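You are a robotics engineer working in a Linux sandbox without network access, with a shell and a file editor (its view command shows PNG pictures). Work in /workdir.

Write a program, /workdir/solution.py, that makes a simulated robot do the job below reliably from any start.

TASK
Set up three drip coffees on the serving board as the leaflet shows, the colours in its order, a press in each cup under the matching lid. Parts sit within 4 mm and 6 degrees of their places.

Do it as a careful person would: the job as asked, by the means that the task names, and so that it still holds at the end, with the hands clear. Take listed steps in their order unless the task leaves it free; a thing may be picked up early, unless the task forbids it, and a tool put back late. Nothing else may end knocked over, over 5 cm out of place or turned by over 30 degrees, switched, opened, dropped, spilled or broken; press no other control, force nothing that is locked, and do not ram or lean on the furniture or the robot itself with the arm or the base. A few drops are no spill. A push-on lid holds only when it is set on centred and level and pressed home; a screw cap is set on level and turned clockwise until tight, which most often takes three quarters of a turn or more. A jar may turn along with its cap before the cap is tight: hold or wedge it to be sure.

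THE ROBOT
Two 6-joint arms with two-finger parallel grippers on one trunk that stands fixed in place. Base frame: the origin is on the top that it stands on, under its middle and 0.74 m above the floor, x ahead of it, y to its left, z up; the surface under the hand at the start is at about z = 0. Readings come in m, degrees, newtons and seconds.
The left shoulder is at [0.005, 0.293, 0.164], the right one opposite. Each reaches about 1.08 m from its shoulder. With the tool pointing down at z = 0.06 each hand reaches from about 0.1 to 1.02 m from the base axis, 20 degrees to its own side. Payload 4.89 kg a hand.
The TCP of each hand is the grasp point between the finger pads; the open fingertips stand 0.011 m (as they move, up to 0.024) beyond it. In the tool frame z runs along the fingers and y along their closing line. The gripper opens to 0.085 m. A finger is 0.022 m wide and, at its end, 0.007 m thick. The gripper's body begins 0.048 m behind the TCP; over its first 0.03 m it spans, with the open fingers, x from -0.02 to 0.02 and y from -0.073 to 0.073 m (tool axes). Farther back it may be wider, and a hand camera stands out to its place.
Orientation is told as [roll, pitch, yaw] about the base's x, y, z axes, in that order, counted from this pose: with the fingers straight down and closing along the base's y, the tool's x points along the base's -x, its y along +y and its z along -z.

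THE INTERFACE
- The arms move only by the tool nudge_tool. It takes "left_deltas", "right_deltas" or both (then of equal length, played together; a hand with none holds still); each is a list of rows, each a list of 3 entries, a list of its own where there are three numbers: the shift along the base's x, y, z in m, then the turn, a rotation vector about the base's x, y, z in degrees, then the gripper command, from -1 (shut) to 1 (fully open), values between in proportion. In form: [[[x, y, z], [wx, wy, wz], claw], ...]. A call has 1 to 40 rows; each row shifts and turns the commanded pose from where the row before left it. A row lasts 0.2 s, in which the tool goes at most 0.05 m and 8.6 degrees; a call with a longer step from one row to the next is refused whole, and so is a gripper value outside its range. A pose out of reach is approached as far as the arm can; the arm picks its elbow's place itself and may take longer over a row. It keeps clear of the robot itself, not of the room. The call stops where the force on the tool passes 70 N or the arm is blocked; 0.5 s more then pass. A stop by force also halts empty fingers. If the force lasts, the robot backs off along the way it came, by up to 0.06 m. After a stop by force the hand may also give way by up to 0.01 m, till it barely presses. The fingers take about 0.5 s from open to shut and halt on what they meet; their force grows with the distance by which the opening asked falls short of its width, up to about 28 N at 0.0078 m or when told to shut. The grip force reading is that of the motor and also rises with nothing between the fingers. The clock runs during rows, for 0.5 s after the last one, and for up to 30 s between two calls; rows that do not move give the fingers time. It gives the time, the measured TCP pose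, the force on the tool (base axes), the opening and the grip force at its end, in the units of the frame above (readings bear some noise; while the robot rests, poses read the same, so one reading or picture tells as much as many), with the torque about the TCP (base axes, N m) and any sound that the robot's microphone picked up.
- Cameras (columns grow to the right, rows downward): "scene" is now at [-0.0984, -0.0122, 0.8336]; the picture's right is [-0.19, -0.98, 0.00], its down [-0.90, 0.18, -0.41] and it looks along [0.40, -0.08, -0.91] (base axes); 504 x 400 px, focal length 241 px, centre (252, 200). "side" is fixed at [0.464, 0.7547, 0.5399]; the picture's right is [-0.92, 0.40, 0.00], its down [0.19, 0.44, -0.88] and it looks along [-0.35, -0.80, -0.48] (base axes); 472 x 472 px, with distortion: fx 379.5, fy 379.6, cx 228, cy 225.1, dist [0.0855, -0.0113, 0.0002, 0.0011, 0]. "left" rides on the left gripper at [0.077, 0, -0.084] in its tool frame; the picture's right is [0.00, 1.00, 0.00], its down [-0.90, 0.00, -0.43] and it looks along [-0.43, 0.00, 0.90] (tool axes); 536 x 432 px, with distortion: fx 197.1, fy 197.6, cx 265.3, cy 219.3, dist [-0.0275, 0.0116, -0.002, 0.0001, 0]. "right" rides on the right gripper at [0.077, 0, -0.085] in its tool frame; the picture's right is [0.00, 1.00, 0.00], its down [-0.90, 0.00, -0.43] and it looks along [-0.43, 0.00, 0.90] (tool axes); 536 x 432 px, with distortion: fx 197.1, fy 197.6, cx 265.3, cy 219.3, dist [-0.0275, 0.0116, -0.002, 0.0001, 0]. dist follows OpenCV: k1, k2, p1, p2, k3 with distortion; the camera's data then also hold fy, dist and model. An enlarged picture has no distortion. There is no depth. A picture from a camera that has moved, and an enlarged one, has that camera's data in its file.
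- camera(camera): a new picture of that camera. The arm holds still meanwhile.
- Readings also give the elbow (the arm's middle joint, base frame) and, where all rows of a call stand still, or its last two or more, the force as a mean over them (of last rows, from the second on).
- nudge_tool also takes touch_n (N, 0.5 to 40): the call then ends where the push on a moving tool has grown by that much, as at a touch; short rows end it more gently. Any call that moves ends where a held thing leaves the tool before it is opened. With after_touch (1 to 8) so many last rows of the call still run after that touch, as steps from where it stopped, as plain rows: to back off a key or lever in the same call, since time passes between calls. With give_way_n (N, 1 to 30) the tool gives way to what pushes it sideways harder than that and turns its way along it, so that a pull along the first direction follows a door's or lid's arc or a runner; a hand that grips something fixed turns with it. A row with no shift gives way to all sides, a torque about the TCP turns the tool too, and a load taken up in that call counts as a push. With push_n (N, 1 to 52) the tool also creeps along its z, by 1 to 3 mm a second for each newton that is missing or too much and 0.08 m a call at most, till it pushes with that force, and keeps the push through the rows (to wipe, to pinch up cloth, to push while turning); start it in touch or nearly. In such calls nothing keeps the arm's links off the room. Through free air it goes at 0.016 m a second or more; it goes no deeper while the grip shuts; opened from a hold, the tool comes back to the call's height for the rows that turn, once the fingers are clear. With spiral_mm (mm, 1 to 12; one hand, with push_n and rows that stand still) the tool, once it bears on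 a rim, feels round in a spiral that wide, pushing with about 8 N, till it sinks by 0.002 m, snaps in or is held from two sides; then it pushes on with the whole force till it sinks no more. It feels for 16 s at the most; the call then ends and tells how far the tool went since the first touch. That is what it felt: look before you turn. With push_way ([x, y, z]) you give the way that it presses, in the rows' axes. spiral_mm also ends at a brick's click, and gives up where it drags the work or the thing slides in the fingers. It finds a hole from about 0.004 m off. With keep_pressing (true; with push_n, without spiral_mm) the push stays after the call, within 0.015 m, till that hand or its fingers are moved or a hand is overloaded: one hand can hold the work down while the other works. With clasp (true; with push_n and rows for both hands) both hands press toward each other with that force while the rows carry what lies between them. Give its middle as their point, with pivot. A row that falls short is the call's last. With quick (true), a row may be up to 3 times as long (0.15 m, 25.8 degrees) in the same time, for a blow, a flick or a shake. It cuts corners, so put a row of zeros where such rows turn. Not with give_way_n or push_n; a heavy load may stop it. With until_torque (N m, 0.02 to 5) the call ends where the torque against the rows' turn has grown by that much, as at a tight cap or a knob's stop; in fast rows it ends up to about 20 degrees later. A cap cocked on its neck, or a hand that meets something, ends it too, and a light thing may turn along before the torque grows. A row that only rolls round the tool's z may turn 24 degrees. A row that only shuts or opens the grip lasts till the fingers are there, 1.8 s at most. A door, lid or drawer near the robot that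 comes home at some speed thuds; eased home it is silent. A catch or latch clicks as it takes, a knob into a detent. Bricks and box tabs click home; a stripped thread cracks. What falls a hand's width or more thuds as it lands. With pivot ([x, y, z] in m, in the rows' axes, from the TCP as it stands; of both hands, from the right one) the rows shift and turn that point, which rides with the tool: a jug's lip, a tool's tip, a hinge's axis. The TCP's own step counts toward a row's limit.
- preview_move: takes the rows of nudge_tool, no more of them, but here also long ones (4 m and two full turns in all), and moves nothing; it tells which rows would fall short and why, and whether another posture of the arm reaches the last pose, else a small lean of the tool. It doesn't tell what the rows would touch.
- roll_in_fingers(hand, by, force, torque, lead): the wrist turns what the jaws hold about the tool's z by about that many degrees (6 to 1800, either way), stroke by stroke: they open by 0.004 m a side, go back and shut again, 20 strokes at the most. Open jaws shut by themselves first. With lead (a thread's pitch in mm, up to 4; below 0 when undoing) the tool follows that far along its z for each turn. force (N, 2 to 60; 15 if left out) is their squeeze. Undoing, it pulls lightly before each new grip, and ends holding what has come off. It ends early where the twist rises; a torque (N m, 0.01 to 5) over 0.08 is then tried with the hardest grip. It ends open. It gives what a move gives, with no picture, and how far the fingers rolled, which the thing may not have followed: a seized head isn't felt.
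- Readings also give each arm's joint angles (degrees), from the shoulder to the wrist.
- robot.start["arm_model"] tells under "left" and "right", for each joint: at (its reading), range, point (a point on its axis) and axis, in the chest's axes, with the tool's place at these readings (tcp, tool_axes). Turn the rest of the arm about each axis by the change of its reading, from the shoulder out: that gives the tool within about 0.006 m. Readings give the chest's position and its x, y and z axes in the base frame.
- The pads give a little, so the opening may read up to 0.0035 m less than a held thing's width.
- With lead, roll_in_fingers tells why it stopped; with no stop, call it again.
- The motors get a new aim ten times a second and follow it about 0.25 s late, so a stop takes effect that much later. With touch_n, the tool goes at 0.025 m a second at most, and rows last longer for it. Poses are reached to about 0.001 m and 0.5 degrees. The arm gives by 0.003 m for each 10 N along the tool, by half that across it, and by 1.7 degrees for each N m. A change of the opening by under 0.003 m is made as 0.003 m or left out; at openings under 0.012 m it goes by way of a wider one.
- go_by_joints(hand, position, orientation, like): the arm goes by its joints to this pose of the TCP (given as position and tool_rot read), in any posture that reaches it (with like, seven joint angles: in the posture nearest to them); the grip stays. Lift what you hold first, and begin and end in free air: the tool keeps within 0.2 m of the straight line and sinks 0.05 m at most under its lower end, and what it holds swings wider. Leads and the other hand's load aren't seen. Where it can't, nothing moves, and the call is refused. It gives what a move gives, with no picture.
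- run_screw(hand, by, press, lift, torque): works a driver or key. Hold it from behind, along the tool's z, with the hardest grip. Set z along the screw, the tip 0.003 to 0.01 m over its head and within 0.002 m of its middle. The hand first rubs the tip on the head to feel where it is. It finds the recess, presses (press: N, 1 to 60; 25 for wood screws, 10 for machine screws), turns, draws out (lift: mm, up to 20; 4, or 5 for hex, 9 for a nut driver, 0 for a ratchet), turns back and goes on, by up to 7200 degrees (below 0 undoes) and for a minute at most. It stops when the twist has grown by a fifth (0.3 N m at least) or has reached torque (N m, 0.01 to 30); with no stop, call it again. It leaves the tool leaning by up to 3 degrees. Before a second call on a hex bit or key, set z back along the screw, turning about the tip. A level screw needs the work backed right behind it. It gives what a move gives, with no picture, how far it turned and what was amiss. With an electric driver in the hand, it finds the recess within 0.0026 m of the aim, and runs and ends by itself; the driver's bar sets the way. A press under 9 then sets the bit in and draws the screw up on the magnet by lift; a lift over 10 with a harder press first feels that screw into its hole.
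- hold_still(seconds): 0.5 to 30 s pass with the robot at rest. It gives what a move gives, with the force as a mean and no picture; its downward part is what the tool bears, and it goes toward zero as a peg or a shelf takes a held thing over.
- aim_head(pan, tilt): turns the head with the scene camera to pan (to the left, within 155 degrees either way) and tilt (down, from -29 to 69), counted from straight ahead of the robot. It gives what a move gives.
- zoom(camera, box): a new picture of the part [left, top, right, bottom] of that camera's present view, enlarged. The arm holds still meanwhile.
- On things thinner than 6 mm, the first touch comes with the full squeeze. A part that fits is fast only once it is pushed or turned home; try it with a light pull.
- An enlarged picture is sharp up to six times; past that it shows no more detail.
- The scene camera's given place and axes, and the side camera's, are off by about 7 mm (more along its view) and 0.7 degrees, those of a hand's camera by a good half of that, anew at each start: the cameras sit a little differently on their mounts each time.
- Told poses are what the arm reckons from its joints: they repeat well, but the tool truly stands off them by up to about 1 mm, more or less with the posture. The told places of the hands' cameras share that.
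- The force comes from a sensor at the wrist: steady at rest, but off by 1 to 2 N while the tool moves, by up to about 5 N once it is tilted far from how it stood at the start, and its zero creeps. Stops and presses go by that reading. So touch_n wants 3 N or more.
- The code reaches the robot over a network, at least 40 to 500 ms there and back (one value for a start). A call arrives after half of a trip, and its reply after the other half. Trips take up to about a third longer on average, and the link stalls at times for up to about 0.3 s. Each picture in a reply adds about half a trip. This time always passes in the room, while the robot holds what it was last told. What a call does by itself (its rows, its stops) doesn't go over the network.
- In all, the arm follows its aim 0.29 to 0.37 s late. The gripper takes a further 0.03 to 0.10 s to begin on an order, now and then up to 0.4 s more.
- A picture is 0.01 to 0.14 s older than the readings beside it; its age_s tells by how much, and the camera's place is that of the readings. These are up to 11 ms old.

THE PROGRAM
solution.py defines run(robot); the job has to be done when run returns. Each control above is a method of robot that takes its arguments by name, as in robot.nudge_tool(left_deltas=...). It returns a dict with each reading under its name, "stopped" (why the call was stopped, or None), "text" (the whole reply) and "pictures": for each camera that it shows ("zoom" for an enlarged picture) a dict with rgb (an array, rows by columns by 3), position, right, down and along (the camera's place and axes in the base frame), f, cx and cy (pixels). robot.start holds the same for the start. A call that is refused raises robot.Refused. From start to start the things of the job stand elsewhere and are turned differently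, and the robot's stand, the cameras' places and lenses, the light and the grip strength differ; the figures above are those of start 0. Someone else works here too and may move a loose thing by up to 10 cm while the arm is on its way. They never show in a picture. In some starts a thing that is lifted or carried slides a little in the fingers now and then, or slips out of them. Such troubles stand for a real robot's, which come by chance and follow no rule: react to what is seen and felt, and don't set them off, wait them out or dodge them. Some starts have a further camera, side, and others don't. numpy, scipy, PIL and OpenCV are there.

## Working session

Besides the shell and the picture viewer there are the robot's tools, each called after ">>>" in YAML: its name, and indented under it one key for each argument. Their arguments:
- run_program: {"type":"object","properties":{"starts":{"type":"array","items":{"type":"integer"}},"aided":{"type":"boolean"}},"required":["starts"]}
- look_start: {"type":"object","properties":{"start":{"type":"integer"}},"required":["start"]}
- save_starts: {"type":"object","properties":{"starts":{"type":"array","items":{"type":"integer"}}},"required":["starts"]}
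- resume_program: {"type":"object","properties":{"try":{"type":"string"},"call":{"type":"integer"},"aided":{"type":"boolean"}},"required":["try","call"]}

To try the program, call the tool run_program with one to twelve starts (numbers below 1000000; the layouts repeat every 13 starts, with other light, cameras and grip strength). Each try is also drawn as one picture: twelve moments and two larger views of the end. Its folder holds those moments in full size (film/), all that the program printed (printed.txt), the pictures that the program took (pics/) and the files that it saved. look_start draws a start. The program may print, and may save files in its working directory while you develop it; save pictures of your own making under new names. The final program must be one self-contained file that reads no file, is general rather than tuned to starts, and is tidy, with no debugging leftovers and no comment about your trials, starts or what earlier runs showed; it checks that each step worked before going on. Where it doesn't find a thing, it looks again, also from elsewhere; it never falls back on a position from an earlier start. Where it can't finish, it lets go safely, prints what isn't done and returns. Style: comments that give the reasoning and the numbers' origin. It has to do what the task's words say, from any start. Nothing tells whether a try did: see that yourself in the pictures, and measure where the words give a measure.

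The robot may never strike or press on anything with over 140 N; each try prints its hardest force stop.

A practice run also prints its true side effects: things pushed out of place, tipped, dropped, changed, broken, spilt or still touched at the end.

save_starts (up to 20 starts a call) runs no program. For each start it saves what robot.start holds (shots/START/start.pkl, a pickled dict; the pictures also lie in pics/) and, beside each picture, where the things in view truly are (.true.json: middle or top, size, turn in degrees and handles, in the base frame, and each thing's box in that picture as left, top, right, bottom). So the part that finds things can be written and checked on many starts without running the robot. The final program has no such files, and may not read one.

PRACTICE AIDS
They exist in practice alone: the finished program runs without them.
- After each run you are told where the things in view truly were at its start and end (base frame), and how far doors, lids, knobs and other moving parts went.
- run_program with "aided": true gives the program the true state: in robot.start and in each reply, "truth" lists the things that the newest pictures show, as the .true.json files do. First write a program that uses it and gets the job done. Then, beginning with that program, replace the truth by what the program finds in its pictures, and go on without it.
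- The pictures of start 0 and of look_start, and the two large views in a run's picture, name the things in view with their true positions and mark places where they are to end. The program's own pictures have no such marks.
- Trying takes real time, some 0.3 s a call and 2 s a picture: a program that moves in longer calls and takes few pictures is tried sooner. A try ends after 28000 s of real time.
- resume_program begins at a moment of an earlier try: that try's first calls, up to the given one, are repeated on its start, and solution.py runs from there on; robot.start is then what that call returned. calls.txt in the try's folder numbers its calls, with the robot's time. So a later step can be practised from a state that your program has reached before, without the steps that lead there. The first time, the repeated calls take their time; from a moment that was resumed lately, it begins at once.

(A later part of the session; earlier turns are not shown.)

>>> run_program:
  starts: [0,1,2,3,4,5,6,7,8,9,10,11]
  aided: true

```text
start 0: the simulator could not run this start; take another

start 1: the program ran to its end; ended at 498 s after 253 calls; force stops 0; side effects: none; picture: runs/017_start1/film.png
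truly, at the start (base frame, m): serving board middle [0.15, 0.077, 0.01], turned 94.0 degrees; coffee glass middle [0.298, 0.325, 0.039], turned -6.0 degrees; gold phin cup middle [0.416, 0.367, 0.032], turned 37.0 degrees; phin press middle [0.163, -0.344, 0.023], turned -100.0 degrees; gold phin lid middle [0.053, -0.189, 0.019], turned 90.0 degrees; coffee glass middle [0.189, 0.353, 0.039], turned 135.0 degrees; black phin cup middle [0.394, 0.523, 0.032], turned 0.0 degrees; phin press middle [0.309, -0.233, 0.023], turned -67.0 degrees; black phin lid middle [0.457, -0.175, 0.019], turned -53.0 degrees; coffee glass middle [0.26, 0.52, 0.039], turned 47.0 degrees; red phin cup middle [0.307, 0.175, 0.032], turned -151.0 degrees; phin press middle [0.388, -0.276, 0.023], turned 80.0 degrees; red phin lid middle [0.318, -0.43, 0.019], turned -10.0 degrees; sugar pot middle [0.306, -0.07, 0.031], turned -39.0 degrees; leaflet middle [0.62, 0.087, 0.133], turned -90.0 degrees
truly, at the end (base frame, m): serving board middle [0.15, 0.077, 0.01], turned 94.0 degrees; coffee glass middle [0.146, 0.135, 0.047], turned -14.0 degrees; gold phin cup middle [0.416, 0.367, 0.032], turned 37.0 degrees; phin press middle [0.163, -0.344, 0.023], turned -100.0 degrees; gold phin lid middle [0.053, -0.189, 0.019], turned 90.0 degrees; coffee glass middle [0.193, 0.359, 0.039], turned 134.0 degrees; black phin cup middle [0.394, 0.523, 0.032], turned 0.0 degrees; phin press middle [0.309, -0.233, 0.023], turned -67.0 degrees; black phin lid middle [0.457, -0.175, 0.019], turned -53.0 degrees; coffee glass middle [0.151, 0.041, 0.047], turned -42.0 degrees; red phin cup middle [0.307, 0.175, 0.032], turned -151.0 degrees; phin press middle [0.388, -0.276, 0.023], turned 80.0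 degrees; red phin lid middle [0.318, -0.43, 0.019], turned -10.0 degrees; sugar pot middle [0.306, -0.07, 0.031], turned -39.0 degrees; burner ear middle [0.241, -0.926, 0.05], turned 90.0 degrees; burner ear middle [0.239, -1.004, 0.05], turned -90.0 degrees
Setback: the seat for the glass does not show where it was.
Setback: the glass does not show clearly from close by.
Setback: the seat for the glass does not show where it was.
Setback: the seat for the glass does not show where it was.
Setback: the glass does not show clearly from close by.
Setback: the seat for the glass does not show where it was.
Not done: glass, gold cup, black cup, red cup, press, press, press, gold lid, black lid, red lid, pot.
real 1345

start 2: the program ran to its end; ended at 624 s after 340 calls; force stops 0; side effects: none; picture: runs/017_start2/film.png
truly, at the start (base frame, m): serving board middle [0.255, 0.088, 0.01], turned -87.0 degrees; coffee glass middle [0.474, 0.396, 0.039], turned -120.0 degrees; gold phin cup middle [0.445, 0.261, 0.032], turned 134.0 degrees; phin press middle [0.107, 0.124, 0.023], turned -161.0 degrees; gold phin lid middle [0.305, -0.18, 0.019], turned 33.0 degrees; coffee glass middle [0.17, 0.573, 0.039], turned 176.0 degrees; black phin cup middle [0.26, 0.448, 0.032], turned -23.0 degrees; phin press middle [0.488, -0.329, 0.023], turned 74.0 degrees; black phin lid middle [0.135, -0.2, 0.019], turned -93.0 degrees; coffee glass middle [0.101, 0.262, 0.039], turned 163.0 degrees; red phin cup middle [0.456, 0.054, 0.032], turned -62.0 degrees; phin press middle [0.178, -0.355, 0.023], turned -162.0 degrees; red phin lid middle [0.439, -0.103, 0.019], turned 120.0 degrees; sugar pot middle [0.357, 0.034, 0.031], turned 92.0 degrees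; leaflet middle [0.648, -0.007, 0.133], turned -86.0 degrees
truly, at the end (base frame, m): serving board middle [0.255, 0.088, 0.01], turned -87.0 degrees; coffee glass middle [0.253, 0.124, 0.047], turned -161.0 degrees; gold phin cup middle [0.248, 0.219, 0.111], turned 133.0 degrees; phin press middle [0.254, 0.125, 0.127], turned -150.0 degrees; gold phin lid middle [0.248, 0.22, 0.155], turned 62.0 degrees; coffee glass middle [0.259, 0.031, 0.047], turned 106.0 degrees; black phin cup middle [0.254, 0.124, 0.111], turned -52.0 degrees; phin press middle [0.26, 0.032, 0.127], turned 74.0 degrees; black phin lid middle [0.254, 0.125, 0.155], turned -63.0 degrees; coffee glass middle [0.247, 0.218, 0.047], turned 133.0 degrees; red phin cup middle [0.259, 0.031, 0.111], turned -72.0 degrees; phin press middle [0.247, 0.22, 0.127], turned -122.0 degrees; red phin lid middle [0.259, 0.032, 0.155], turned 140.0 degrees; sugar pot middle [0.263, -0.053, 0.039], turned 61.0 degrees; burner ear middle [0.241, -0.926, 0.05], turned 90.0 degrees; burner ear middle [0.239, -1.004, 0.05], turned -90.0 degrees
Done: three drip coffees and the sugar pot stand on the board.
real 1432

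start 3: the program ran to its end; ended at 775 s after 433 calls; force stops 0; side effects: none; picture: runs/017_start3/film.png
truly, at the start (base frame, m): serving board middle [0.252, -0.149, 0.01], turned -94.0 degrees; coffee glass middle [0.209, 0.093, 0.039], turned -89.0 degrees; gold phin cup middle [0.315, 0.103, 0.032], turned -75.0 degrees; phin press middle [0.291, -0.406, 0.023], turned 91.0 degrees; gold phin lid middle [0.004, -0.221, 0.019], turned -110.0 degrees; coffee glass middle [0.176, 0.257, 0.039], turned 91.0 degrees; black phin cup middle [0.463, 0.275, 0.032], turned 96.0 degrees; phin press middle [0.111, -0.236, 0.023], turned -40.0 degrees; black phin lid middle [0.466, -0.408, 0.019], turned -22.0 degrees; coffee glass middle [0.311, 0.379, 0.039], turned -173.0 degrees; red phin cup middle [0.423, -0.034, 0.032], turned 23.0 degrees; phin press middle [0.179, -0.492, 0.023], turned 160.0 degrees; red phin lid middle [0.254, -0.593, 0.019], turned -15.0 degrees; sugar pot middle [0.426, -0.26, 0.031], turned 56.0 degrees; leaflet middle [0.64, -0.088, 0.133], turned -89.0 degrees
truly, at the end (base frame, m): serving board middle [0.252, -0.149, 0.01], turned -94.0 degrees; coffee glass middle [0.259, -0.019, 0.047], turned -89.0 degrees; gold phin cup middle [0.259, -0.019, 0.111], turned -86.0 degrees; phin press middle [0.247, -0.207, 0.127], turned 142.0 degrees; gold phin lid middle [0.259, -0.019, 0.155], turned -80.0 degrees; coffee glass middle [0.248, -0.207, 0.047], turned 121.0 degrees; black phin cup middle [0.254, -0.114, 0.111], turned 65.0 degrees; phin press middle [0.254, -0.114, 0.127], turned -36.0 degrees; black phin lid middle [0.253, -0.114, 0.155], turned 15.0 degrees; coffee glass middle [0.253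, -0.113, 0.047], turned 116.0 degrees; red phin cup middle [0.247, -0.207, 0.111], turned 32.0 degrees; phin press middle [0.26, -0.019, 0.127], turned -120.0 degrees; red phin lid middle [0.247, -0.206, 0.155], turned 75.0 degrees; sugar pot middle [0.244, -0.291, 0.039], turned 65.0 degrees; leaflet middle [0.64, -0.088, 0.133], turned -89.0 degrees
Setback: the black cup is no longer where it was.
Setback: the pot would not go home.
Done: three drip coffees and the sugar pot stand on the board.
real 1616

start 4: the program did not end by itself; ended at 277 s after 199 calls; force stops 0; side effects: phin glass1 is still touched; picture: runs/017_start4/film.png
truly, at the start (base frame, m): serving board middle [0.15, 0.106, 0.01], turned 80.0 degrees; coffee glass middle [0.304, 0.306, 0.039], turned 106.0 degrees; gold phin cup middle [0.435, 0.27, 0.032], turned 83.0 degrees; phin press middle [0.45, -0.071, 0.023], turned 58.0 degrees; gold phin lid middle [0.37, -0.319, 0.019], turned 179.0 degrees; coffee glass middle [0.271, 0.465, 0.039], turned 179.0 degrees; black phin cup middle [0.396, 0.55, 0.032], turned 107.0 degrees; phin press middle [0.376, -0.16, 0.023], turned 131.0 degrees; black phin lid middle [0.162, -0.349, 0.019], turned -87.0 degrees; coffee glass middle [0.461, 0.375, 0.039], turned 73.0 degrees; red phin cup middle [0.425, 0.071, 0.032], turned -94.0 degrees; phin press middle [0.241, -0.151, 0.023], turned 79.0 degrees; red phin lid middle [0.197, -0.246, 0.019], turned -148.0 degrees; sugar pot middle [0.28, 0.162, 0.031], turned 108.0 degrees; leaflet middle [0.655, 0.057, 0.133], turned -93.0 degrees
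truly, at the end (base frame, m): serving board middle [0.15, 0.106, 0.01], turned 80.0 degrees; coffee glass middle [0.16, 0.163, 0.047], turned 66.0 degrees; gold phin cup middle [0.435, 0.27, 0.032], turned 83.0 degrees; phin press middle [0.45, -0.071, 0.023], turned 58.0 degrees; gold phin lid middle [0.37, -0.319, 0.019], turned 179.0 degrees; coffee glass middle [-0.032, 0.072, 0.297], turned 81.0 degrees; black phin cup middle [0.396, 0.55, 0.032], turned 107.0 degrees; phin press middle [0.376, -0.16, 0.023], turned 131.0 degrees; black phin lid middle [0.162, -0.349, 0.019], turned -87.0 degrees; coffee glass middle [0.144, 0.071, 0.047], turned 12.0 degrees; red phin cup middle [0.425, 0.071, 0.032], turned -94.0 degrees; phin press middle [0.241, -0.151, 0.023], turned 79.0 degrees; red phin lid middle [0.197, -0.246, 0.019], turned -148.0 degrees; sugar pot middle [0.28, 0.162, 0.031], turned 108.0 degrees; burner ear middle [0.24, -0.926, 0.05], turned 90.0 degrees; burner ear middle [0.239, -1.004, 0.05], turned -90.0 degrees
Setback: the left hand was stopped: stopped in row 6 (left hand): the held thing left the tool; the commanded pose is now the measured one.
Setback: no glass is to be found.

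start 5: the program ran to its end; ended at 653 s after 338 calls; force stops 0; side effects: none; picture: runs/017_start5/film.png
truly, at the start (base frame, m): serving board middle [0.239, 0.088, 0.01], turned -89.0 degrees; coffee glass middle [0.383, 0.433, 0.039], turned 177.0 degrees; gold phin cup middle [0.363, 0.317, 0.032], turned 152.0 degrees; phin press middle [0.116, -0.005, 0.023], turned 116.0 degrees; gold phin lid middle [0.361, -0.075, 0.019], turned -23.0 degrees; coffee glass middle [0.04, 0.169, 0.039], turned 99.0 degrees; black phin cup middle [0.45, 0.551, 0.032], turned 20.0 degrees; phin press middle [0.233, -0.219, 0.023], turned -59.0 degrees; black phin lid middle [0.357, -0.192, 0.019], turned 80.0 degrees; coffee glass middle [0.246, 0.362, 0.039], turned -89.0 degrees; red phin cup middle [0.422, 0.159, 0.032], turned 147.0 degrees; phin press middle [0.162, -0.34, 0.023], turned -179.0 degrees; red phin lid middle [0.124, -0.098, 0.019], turned 86.0 degrees; sugar pot middle [0.401, 0.028, 0.031], turned 5.0 degrees; leaflet middle [0.646, 0.078, 0.133], turned -86.0 degrees
truly, at the end (base frame, m): serving board middle [0.239, 0.088, 0.01], turned -89.0 degrees; coffee glass middle [0.238, 0.124, 0.047], turned 127.0 degrees; gold phin cup middle [0.237, 0.218, 0.111], turned 132.0 degrees; phin press middle [0.239, 0.029, 0.127], turned 116.0 degrees; gold phin lid middle [0.237, 0.218, 0.155], turned -22.0 degrees; coffee glass middle [0.237, 0.218, 0.047], turned 139.0 degrees; black phin cup middle [0.238, 0.124, 0.111], turned 19.0 degrees; phin press middle [0.238, 0.124, 0.127], turned -28.0 degrees; black phin lid middle [0.238, 0.124, 0.155], turned 110.0 degrees; coffee glass middle [0.24, 0.03, 0.047],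 turned -100.0 degrees; red phin cup middle [0.24, 0.029, 0.111], turned 126.0 degrees; phin press middle [0.237, 0.217, 0.127], turned -159.0 degrees; red phin lid middle [0.24, 0.029, 0.155], turned 87.0 degrees; sugar pot middle [0.241, -0.054, 0.039], turned -74.0 degrees; burner ear middle [0.24, -0.926, 0.05], turned 90.0 degrees; burner ear middle [0.239, -1.004, 0.05], turned -90.0 degrees
Done: three drip coffees and the sugar pot stand on the board.
real 1439

start 6: the program ran to its end; ended at 853 s after 400 calls; force stops 0; side effects: none; picture: runs/017_start6/film.png
truly, at the start (base frame, m): serving board middle [0.286, 0.026, 0.01], turned -94.0 degrees; coffee glass middle [0.441, 0.322, 0.039], turned 2.0 degrees; gold phin cup middle [0.411, 0.205, 0.032], turned 172.0 degrees; phin press middle [0.328, -0.227, 0.023], turned -146.0 degrees; gold phin lid middle [0.137, -0.011, 0.019], turned 50.0 degrees; coffee glass middle [0.151, 0.122, 0.039], turned -63.0 degrees; black phin cup middle [0.296, 0.4, 0.032], turned -150.0 degrees; phin press middle [0.276, -0.366, 0.023], turned -149.0 degrees; black phin lid middle [0.427, -0.24, 0.019], turned 116.0 degrees; coffee glass middle [0.161, 0.287, 0.039], turned 135.0 degrees; red phin cup middle [0.426, 0.092, 0.032], turned 87.0 degrees; phin press middle [0.324, -0.528, 0.023], turned 72.0 degrees; red phin lid middle [0.384, -0.418, 0.019], turned 53.0 degrees; sugar pot middle [0.465, -0.09, 0.031], turned -125.0 degrees; leaflet middle [0.642, 0.027, 0.133], turned -91.0 degrees
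truly, at the end (base frame, m): serving board middle [0.286, 0.026, 0.01], turned -94.0 degrees; coffee glass middle [0.295, 0.155, 0.047], turned -37.0 degrees; gold phin cup middle [0.294, 0.156, 0.111], turned 172.0 degrees; phin press middle [0.281, -0.032, 0.127], turned -126.0 degrees; gold phin lid middle [0.294, 0.156, 0.155], turned 61.0 degrees; coffee glass middle [0.289, 0.062, 0.047], turned -63.0 degrees; black phin cup middle [0.289, 0.063, 0.111], turned 151.0 degrees; phin press middle [0.294, 0.157, 0.127], turned -59.0 degrees; black phin lid middle [0.289, 0.063, 0.155], turned 156.0 degrees; coffee glass middle [0.282, -0.032, 0.047], turned -56.0 degrees; red phin cup middle [0.282, -0.032, 0.111], turned 85.0 degrees; phin press middle [0.289, 0.063, 0.127], turned 172.0 degrees; red phin lid middle [0.282, -0.031, 0.155], turned 113.0 degrees; sugar pot middle [0.276, -0.115, 0.039], turned -144.0 degrees
Setback: the right hand was stopped: stopped in row 21 (right hand): the held thing left the tool; the commanded pose is now the measured one.
Done: three drip coffees and the sugar pot stand on the board.
real 1602

start 7: the simulator could not run this start; take another

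start 8: the program ran to its end; ended at 595 s after 347 calls; force stops 0; side effects: none; picture: runs/017_start8/film.png
truly, at the start (base frame, m): serving board middle [0.262, -0.103, 0.01], turned -91.0 degrees; coffee glass middle [0.49, 0.273, 0.039], turned -114.0 degrees; gold phin cup middle [0.289, 0.39, 0.032], turned 45.0 degrees; phin press middle [0.133, -0.267, 0.023], turned -1.0 degrees; gold phin lid middle [0.168, -0.518, 0.019], turned 125.0 degrees; coffee glass middle [0.15, 0.326, 0.039], turned -119.0 degrees; black phin cup middle [0.109, 0.115, 0.032], turned -13.0 degrees; phin press middle [0.203, -0.416, 0.023], turned 158.0 degrees; black phin lid middle [0.383, -0.065, 0.019], turned 20.0 degrees; coffee glass middle [0.415, 0.091, 0.039], turned -81.0 degrees; red phin cup middle [0.109, -0.074, 0.032], turned 171.0 degrees; phin press middle [0.42, -0.271, 0.023], turned -62.0 degrees; red phin lid middle [0.367, -0.539, 0.019], turned -166.0 degrees; sugar pot middle [0.416, -0.15, 0.031], turned 175.0 degrees; leaflet middle [0.623, -0.001, 0.133], turned -84.0 degrees; burner ear middle [0.241, -1.126, 0.05], turned 90.0 degrees
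truly, at the end (base frame, m): serving board middle [0.262, -0.103, 0.01], turned -91.0 degrees; coffee glass middle [0.262, -0.068, 0.047], turned -114.0 degrees; gold phin cup middle [0.264, 0.026, 0.111], turned 45.0 degrees; phin press middle [0.263, -0.067, 0.127], turned 100.0 degrees; gold phin lid middle [0.264, 0.026, 0.155], turned 175.0 degrees; coffee glass middle [0.261, -0.16, 0.047], turned -118.0 degrees; black phin cup middle [0.263, -0.067, 0.111], turned -42.0 degrees; phin press middle [0.264, 0.026, 0.127], turned -173.0 degrees; black phin lid middle [0.262, -0.067, 0.155], turned 22.0 degrees; coffee glass middle [0.264, 0.027, 0.047], turned -91.0 degrees; red phin cup middle [0.26, -0.16, 0.111], turned 110.0 degrees; phin press middle [0.26, -0.16, 0.127], turned -42.0 degrees; red phin lid middle [0.26, -0.16, 0.155], turned -106.0 degrees; sugar pot middle [0.26, -0.244, 0.039], turned 95.0 degrees
Done: three drip coffees and the sugar pot stand on the board.
real 1420

start 9: the program ran to its end; ended at 657 s after 349 calls; force stops 0; side effects: none; picture: runs/017_start9/film.png
truly, at the start (base frame, m): serving board middle [0.265, 0.102, 0.01], turned -87.0 degrees; coffee glass middle [0.184, 0.518, 0.039], turned 135.0 degrees; gold phin cup middle [0.289, 0.397, 0.032], turned -166.0 degrees; phin press middle [0.426, 0.073, 0.023], turned -130.0 degrees; gold phin lid middle [0.37, -0.184, 0.019], turned -170.0 degrees; coffee glass middle [0.445, 0.435, 0.039], turned -6.0 degrees; black phin cup middle [0.476, 0.53, 0.032], turned -4.0 degrees; phin press middle [0.212, -0.179, 0.023], turned -101.0 degrees; black phin lid middle [0.337, -0.279, 0.019], turned 111.0 degrees; coffee glass middle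 [0.056, 0.234, 0.039], turned 127.0 degrees; red phin cup middle [0.447, 0.289, 0.032], turned 41.0 degrees; phin press middle [0.159, -0.266, 0.023], turned 130.0 degrees; red phin lid middle [0.068, -0.101, 0.019], turned 125.0 degrees; sugar pot middle [0.081, 0.129, 0.031], turned -55.0 degrees; leaflet middle [0.643, 0.024, 0.133], turned -84.0 degrees
truly, at the end (base frame, m): serving board middle [0.265, 0.102, 0.01], turned -87.0 degrees; coffee glass middle [0.263, 0.137, 0.047], turned 75.0 degrees; gold phin cup middle [0.259, 0.231, 0.111], turned -165.0 degrees; phin press middle [0.266, 0.044, 0.127], turned -141.0 degrees; gold phin lid middle [0.258, 0.231, 0.155], turned -171.0 degrees; coffee glass middle [0.258, 0.232, 0.047], turned -35.0 degrees; black phin cup middle [0.263, 0.137, 0.111], turned -4.0 degrees; phin press middle [0.263, 0.136, 0.127], turned -82.0 degrees; black phin lid middle [0.263, 0.137, 0.155], turned 141.0 degrees; coffee glass middle [0.268, 0.043, 0.047], turned -162.0 degrees; red phin cup middle [0.267, 0.044, 0.111], turned 2.0 degrees; phin press middle [0.259, 0.231, 0.127], turned -100.0 degrees; red phin lid middle [0.267, 0.044, 0.155], turned 115.0 degrees; sugar pot middle [0.273, -0.04, 0.039], turned -56.0 degrees; burner ear middle [0.241, -0.926, 0.05], turned 90.0 degrees; burner ear middle [0.239, -1.004, 0.05], turned -90.0 degrees
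Setback: there is no free way for the right hand.
Done: three drip coffees and the sugar pot stand on the board.
real 1498

start 10: the simulator could not run this start; take another

start 11: the program ran to its end; ended at 596 s after 348 calls; force stops 0; side effects: none; picture: runs/017_start11/film.png
truly, at the start (base frame, m): serving board middle [0.25, 0.1, 0.01], turned -90.0 degrees; coffee glass middle [0.151, 0.535, 0.039], turned 145.0 degrees; gold phin cup middle [0.422, 0.258, 0.032], turned -88.0 degrees; phin press middle [0.063, -0.101, 0.023], turned 97.0 degrees; gold phin lid middle [0.232, -0.253, 0.019], turned -127.0 degrees; coffee glass middle [0.177, 0.367, 0.039], turned -154.0 degrees; black phin cup middle [0.357, 0.543, 0.032], turned 76.0 degrees; phin press middle [0.445, -0.028, 0.023], turned -99.0 degrees; black phin lid middle [0.347, -0.27, 0.019], turned 55.0 degrees; coffee glass middle [0.468, 0.412, 0.039], turned 18.0 degrees; red phin cup middle [0.413, 0.103, 0.032], turned 158.0 degrees; phin press middle [0.406, -0.118, 0.023], turned 27.0 degrees; red phin lid middle [0.059, -0.228, 0.019], turned 123.0 degrees; sugar pot middle [0.081, 0.13, 0.031], turned -13.0 degrees; leaflet middle [0.645, 0.148, 0.133], turned -93.0 degrees
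truly, at the end (base frame, m): serving board middle [0.25, 0.1, 0.01], turned -90.0 degrees; coffee glass middle [0.249, 0.135, 0.047], turned 54.0 degrees; gold phin cup middle [0.25, 0.228, 0.111], turned -85.0 degrees; phin press middle [0.251, 0.228, 0.127], turned 58.0 degrees; gold phin lid middle [0.251, 0.228, 0.155], turned -152.0 degrees; coffee glass middle [0.25, 0.042, 0.047], turned -85.0 degrees; black phin cup middle [0.249, 0.135, 0.111], turned 6.0 degrees; phin press middle [0.25, 0.041, 0.127], turned -99.0 degrees; black phin lid middle [0.249, 0.135, 0.155], turned 65.0 degrees; coffee glass middle [0.251, 0.229, 0.047], turned -2.0 degrees; red phin cup middle [0.25, 0.042, 0.111], turned 159.0 degrees; phin press middle [0.249, 0.134, 0.127], turned 28.0 degrees; red phin lid middle [0.251, 0.042, 0.155], turned 143.0 degrees; sugar pot middle [0.249, -0.042, 0.039], turned -15.0 degrees; burner ear middle [0.24, -0.926, 0.05], turned 90.0 degrees; burner ear middle [0.239, -1.004, 0.05], turned -90.0 degrees
Setback: the left hand was stopped: stopped in row 6 (left hand): the held thing left the tool; the commanded pose is now the measured one.
Done: three drip coffees and the sugar pot stand on the board.
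real 1451
```

```bash
cd /workdir; ls runs/017_start4 runs/017_start0 2>&1 | head -20; cat runs/017_start4/printed.txt; tail -5 runs/017_start4/calls.txt; grep -v "  note" runs/017_start1/log.txt | cut -c1-200 | head -50
```

```text
runs/017_start0:
pics
printed.txt
solution.py

runs/017_start4:
calls.txt
film
film.png
pics
printed.txt
solution.py
Setback: the left hand was stopped: stopped in row 6 (left hand): the held thing left the tool; the commanded pose is now the measured one.
Setback: no glass is to be found.
195 271.3 s zoom
196 272.2 s preview_move
197 275.3 s nudge_tool
198 275.4 s zoom
199 276.6 s zoom
[28] mount 3 (array([ 0.0007,  0.0049,  0.0037, -0.0019, -0.0047,  0.0011]), array([ 0.1506,  0.0778, 93.9524]), np.float64(0.8236656124006869))
[39] mount 3 (array([-0.002 ,  0.0076, -0.01  ,  0.0194, -0.0043,  0.0757]), array([ 0.1486,  0.0791, 89.6234]), np.float64(0.4482784118260287))
[39] SURVEYED ['gold', 'black', 'red'] [ 0.1486  0.0791 89.6234] [0.5239 0.0748 0.6789] [('gold lid', [0.054, -0.208]), ('red lid', [0.325, -0.453]), ('press', [0.315, -0.252]), ('press', [0.395, -0.2
[39] PLAN glass [0.2937 0.3205] -> 2 [0.149  0.1371] left park 120.0 lean 0.0 10.0 -40.0 0.1
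[46]   fit glass sup 0.04 shift [-2.8  0.1] true-me [-51.9 -47.5   0. ] tilt 0
[48]   take False 0.0825
[48] PLAN glass [0.2433 0.2796] -> 2 [0.149  0.1371] left park 120.0 lean 0.0 -50.0 -50.0 0.2
[53]   fit glass sup 0.61 shift [ 0.4 -0.1] true-me [-1.1 -1.   0. ] tilt 0
[58]   take True 0.0583
[61]   seat 0.52 [-1.9 -1.3]
[62]   load firm 0.46 slid 0.49 off [0.1 1.3 0.4] tilt 0.0 w 0.0583 true-me [-1.3 -1.1 -0.1] tilt 0
[64]   lowered True [ 0.  -0.5  0.2] touch
[67]   fit glass sup 0.73 shift [ 0.1 -0.4] true-me [-1.2 -0.3  0. ] tilt 0
[67] PLAN glass [0.2538 0.5149] -> 1 [0.1484 0.0431] left park 120.0 lean 12.0 40.0 -50.0 1.3
[72]   fit glass sup 0.60 shift [0.  0.6] true-me [ 0.7 -1.   0. ] tilt 0
[76]   take True 0.058
[79]   seat 0.54 [ 4.7 -1.1]
[80]   load firm 0.16 slid 0.51 off [ -2.1   1.7 -18.4] tilt 0.6 w 0.058 true-me [-1.8 -1.1 -0.3] tilt 1
[82]   lowered True [-0.5  0.7 -0.1] touch
[85]   fit glass sup 0.76 shift [-0.6  0.1] true-me [-1.5 -1.1  0. ] tilt 0
[85] PLAN glass [0.1891 0.3538] -> 0 [ 0.1478 -0.0509] left park 120.0 lean 36.0 -50.0 -40.0 3.4
[90]   fit glass sup 0.89 shift [-0.  -0.1] true-me [-1.2 -0.8  0. ] tilt 0
[97]   take True 0.0583
[100]   seat 0.24 None
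[100] SETBACK the seat for the glass does not show where it was
[121] SURVEYED ['gold', 'black', 'red'] [ 0.1486  0.0791 89.6234] [0.5239 0.0748 0.6789] [('gold lid', [0.056, -0.209]), ('red lid', [0.328, -0.454]), ('press', [0.318, -0.253]), ('press', [0.17, -0.3
[121] PLAN glass [0.1925 0.3417] -> 0 [ 0.1478 -0.0509] left park 120.0 lean 24.0 -60.0 -40.0 3.6
[124]   take False 0.0822
[124] PLAN glass [0.1911 0.355 ] -> 0 [ 0.1478 -0.0509] right park 150.0 lean 36.0 -10.0 -30.0 4.3
[131]   fit glass sup 0.38 shift [2.3 0.8] true-me [-0.4  9.8  0. ] tilt 0
[133] SETBACK the glass does not show clearly from close by
[146] SURVEYED ['gold', 'black', 'red'] [ 0.1486  0.0791 89.6234] [0.5239 0.0748 0.6789] [('gold lid', [0.051, -0.207]), ('red lid', [0.323, -0.452]), ('press', [0.313, -0.251]), ('press', [0.393, -0.
[146] PLAN glass [0.1862 0.3428] -> 0 [ 0.1478 -0.0509] left park 120.0 lean 46.0 -30.0 -30.0 4.5
[151]   fit glass sup 0.83 shift [-0.1 -0.3] true-me [-1.2 -1.4  0. ] tilt 0
[156]   take True 0.0564
[159]   seat 0.23 None
[159] SETBACK the seat for the glass does not show where it was
[175] SURVEYED ['gold', 'black', 'red'] [ 0.1486  0.0791 89.6234] [0.5239 0.0748 0.6789] [('press', [0.395, -0.296]), ('press', [0.315, -0.252]), ('gold lid', [0.054, -0.208]), ('red lid', [0.325, -0.
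[175] PLAN glass [0.1904 0.3442] -> 0 [ 0.1478 -0.0509] left park 120.0 lean 24.0 -50.0 -40.0 4.3
[180]   fit glass sup 0.75 shift [ 0.2 -0.1] true-me [-1.6 -1.   0. ] tilt 0
[187]   take True 0.0583
[190]   seat 0.27 None
[190] SETBACK the seat for the glass does not show where it was
[211] SURVEYED ['gold', 'black', 'red'] [ 0.1486  0.0791 89.6234] [0.5239 0.0748 0.6789] [('gold lid', [0.056, -0.209]), ('press', [0.318, -0.253]), ('red lid', [0.327, -0.454]), ('press', [0.17, -0.3
[211] PLAN glass [0.1947 0.3456] -> 0 [ 0.1478 -0.0509] right park 150.0 lean 46.0 0.0 -30.0 5.1
[218]   fit glass sup 0.31 shift [1.2 1.2] true-me [-1.1 10.7  0. ] tilt 0
[220] SETBACK the glass does not show clearly from close by
[233] SURVEYED ['gold', 'black', 'red'] [ 0.1486  0.0791 89.6234] [0.5239 0.0748 0.6789] [('gold lid', [0.051, -0.207]), ('press', [0.313, -0.251]), ('red lid', [0.323, -0.452]), ('press', [0.393, -0.
[233] PLAN glass [0.1887 0.3468] -> 0 [ 0.1478 -0.0509] left park 120.0 lean 36.0 -40.0 -40.0 5.7
[238]   fit glass sup 0.87 shift [ 0.4 -0.2] true-me [-0.7 -1.2  0. ] tilt 0
```

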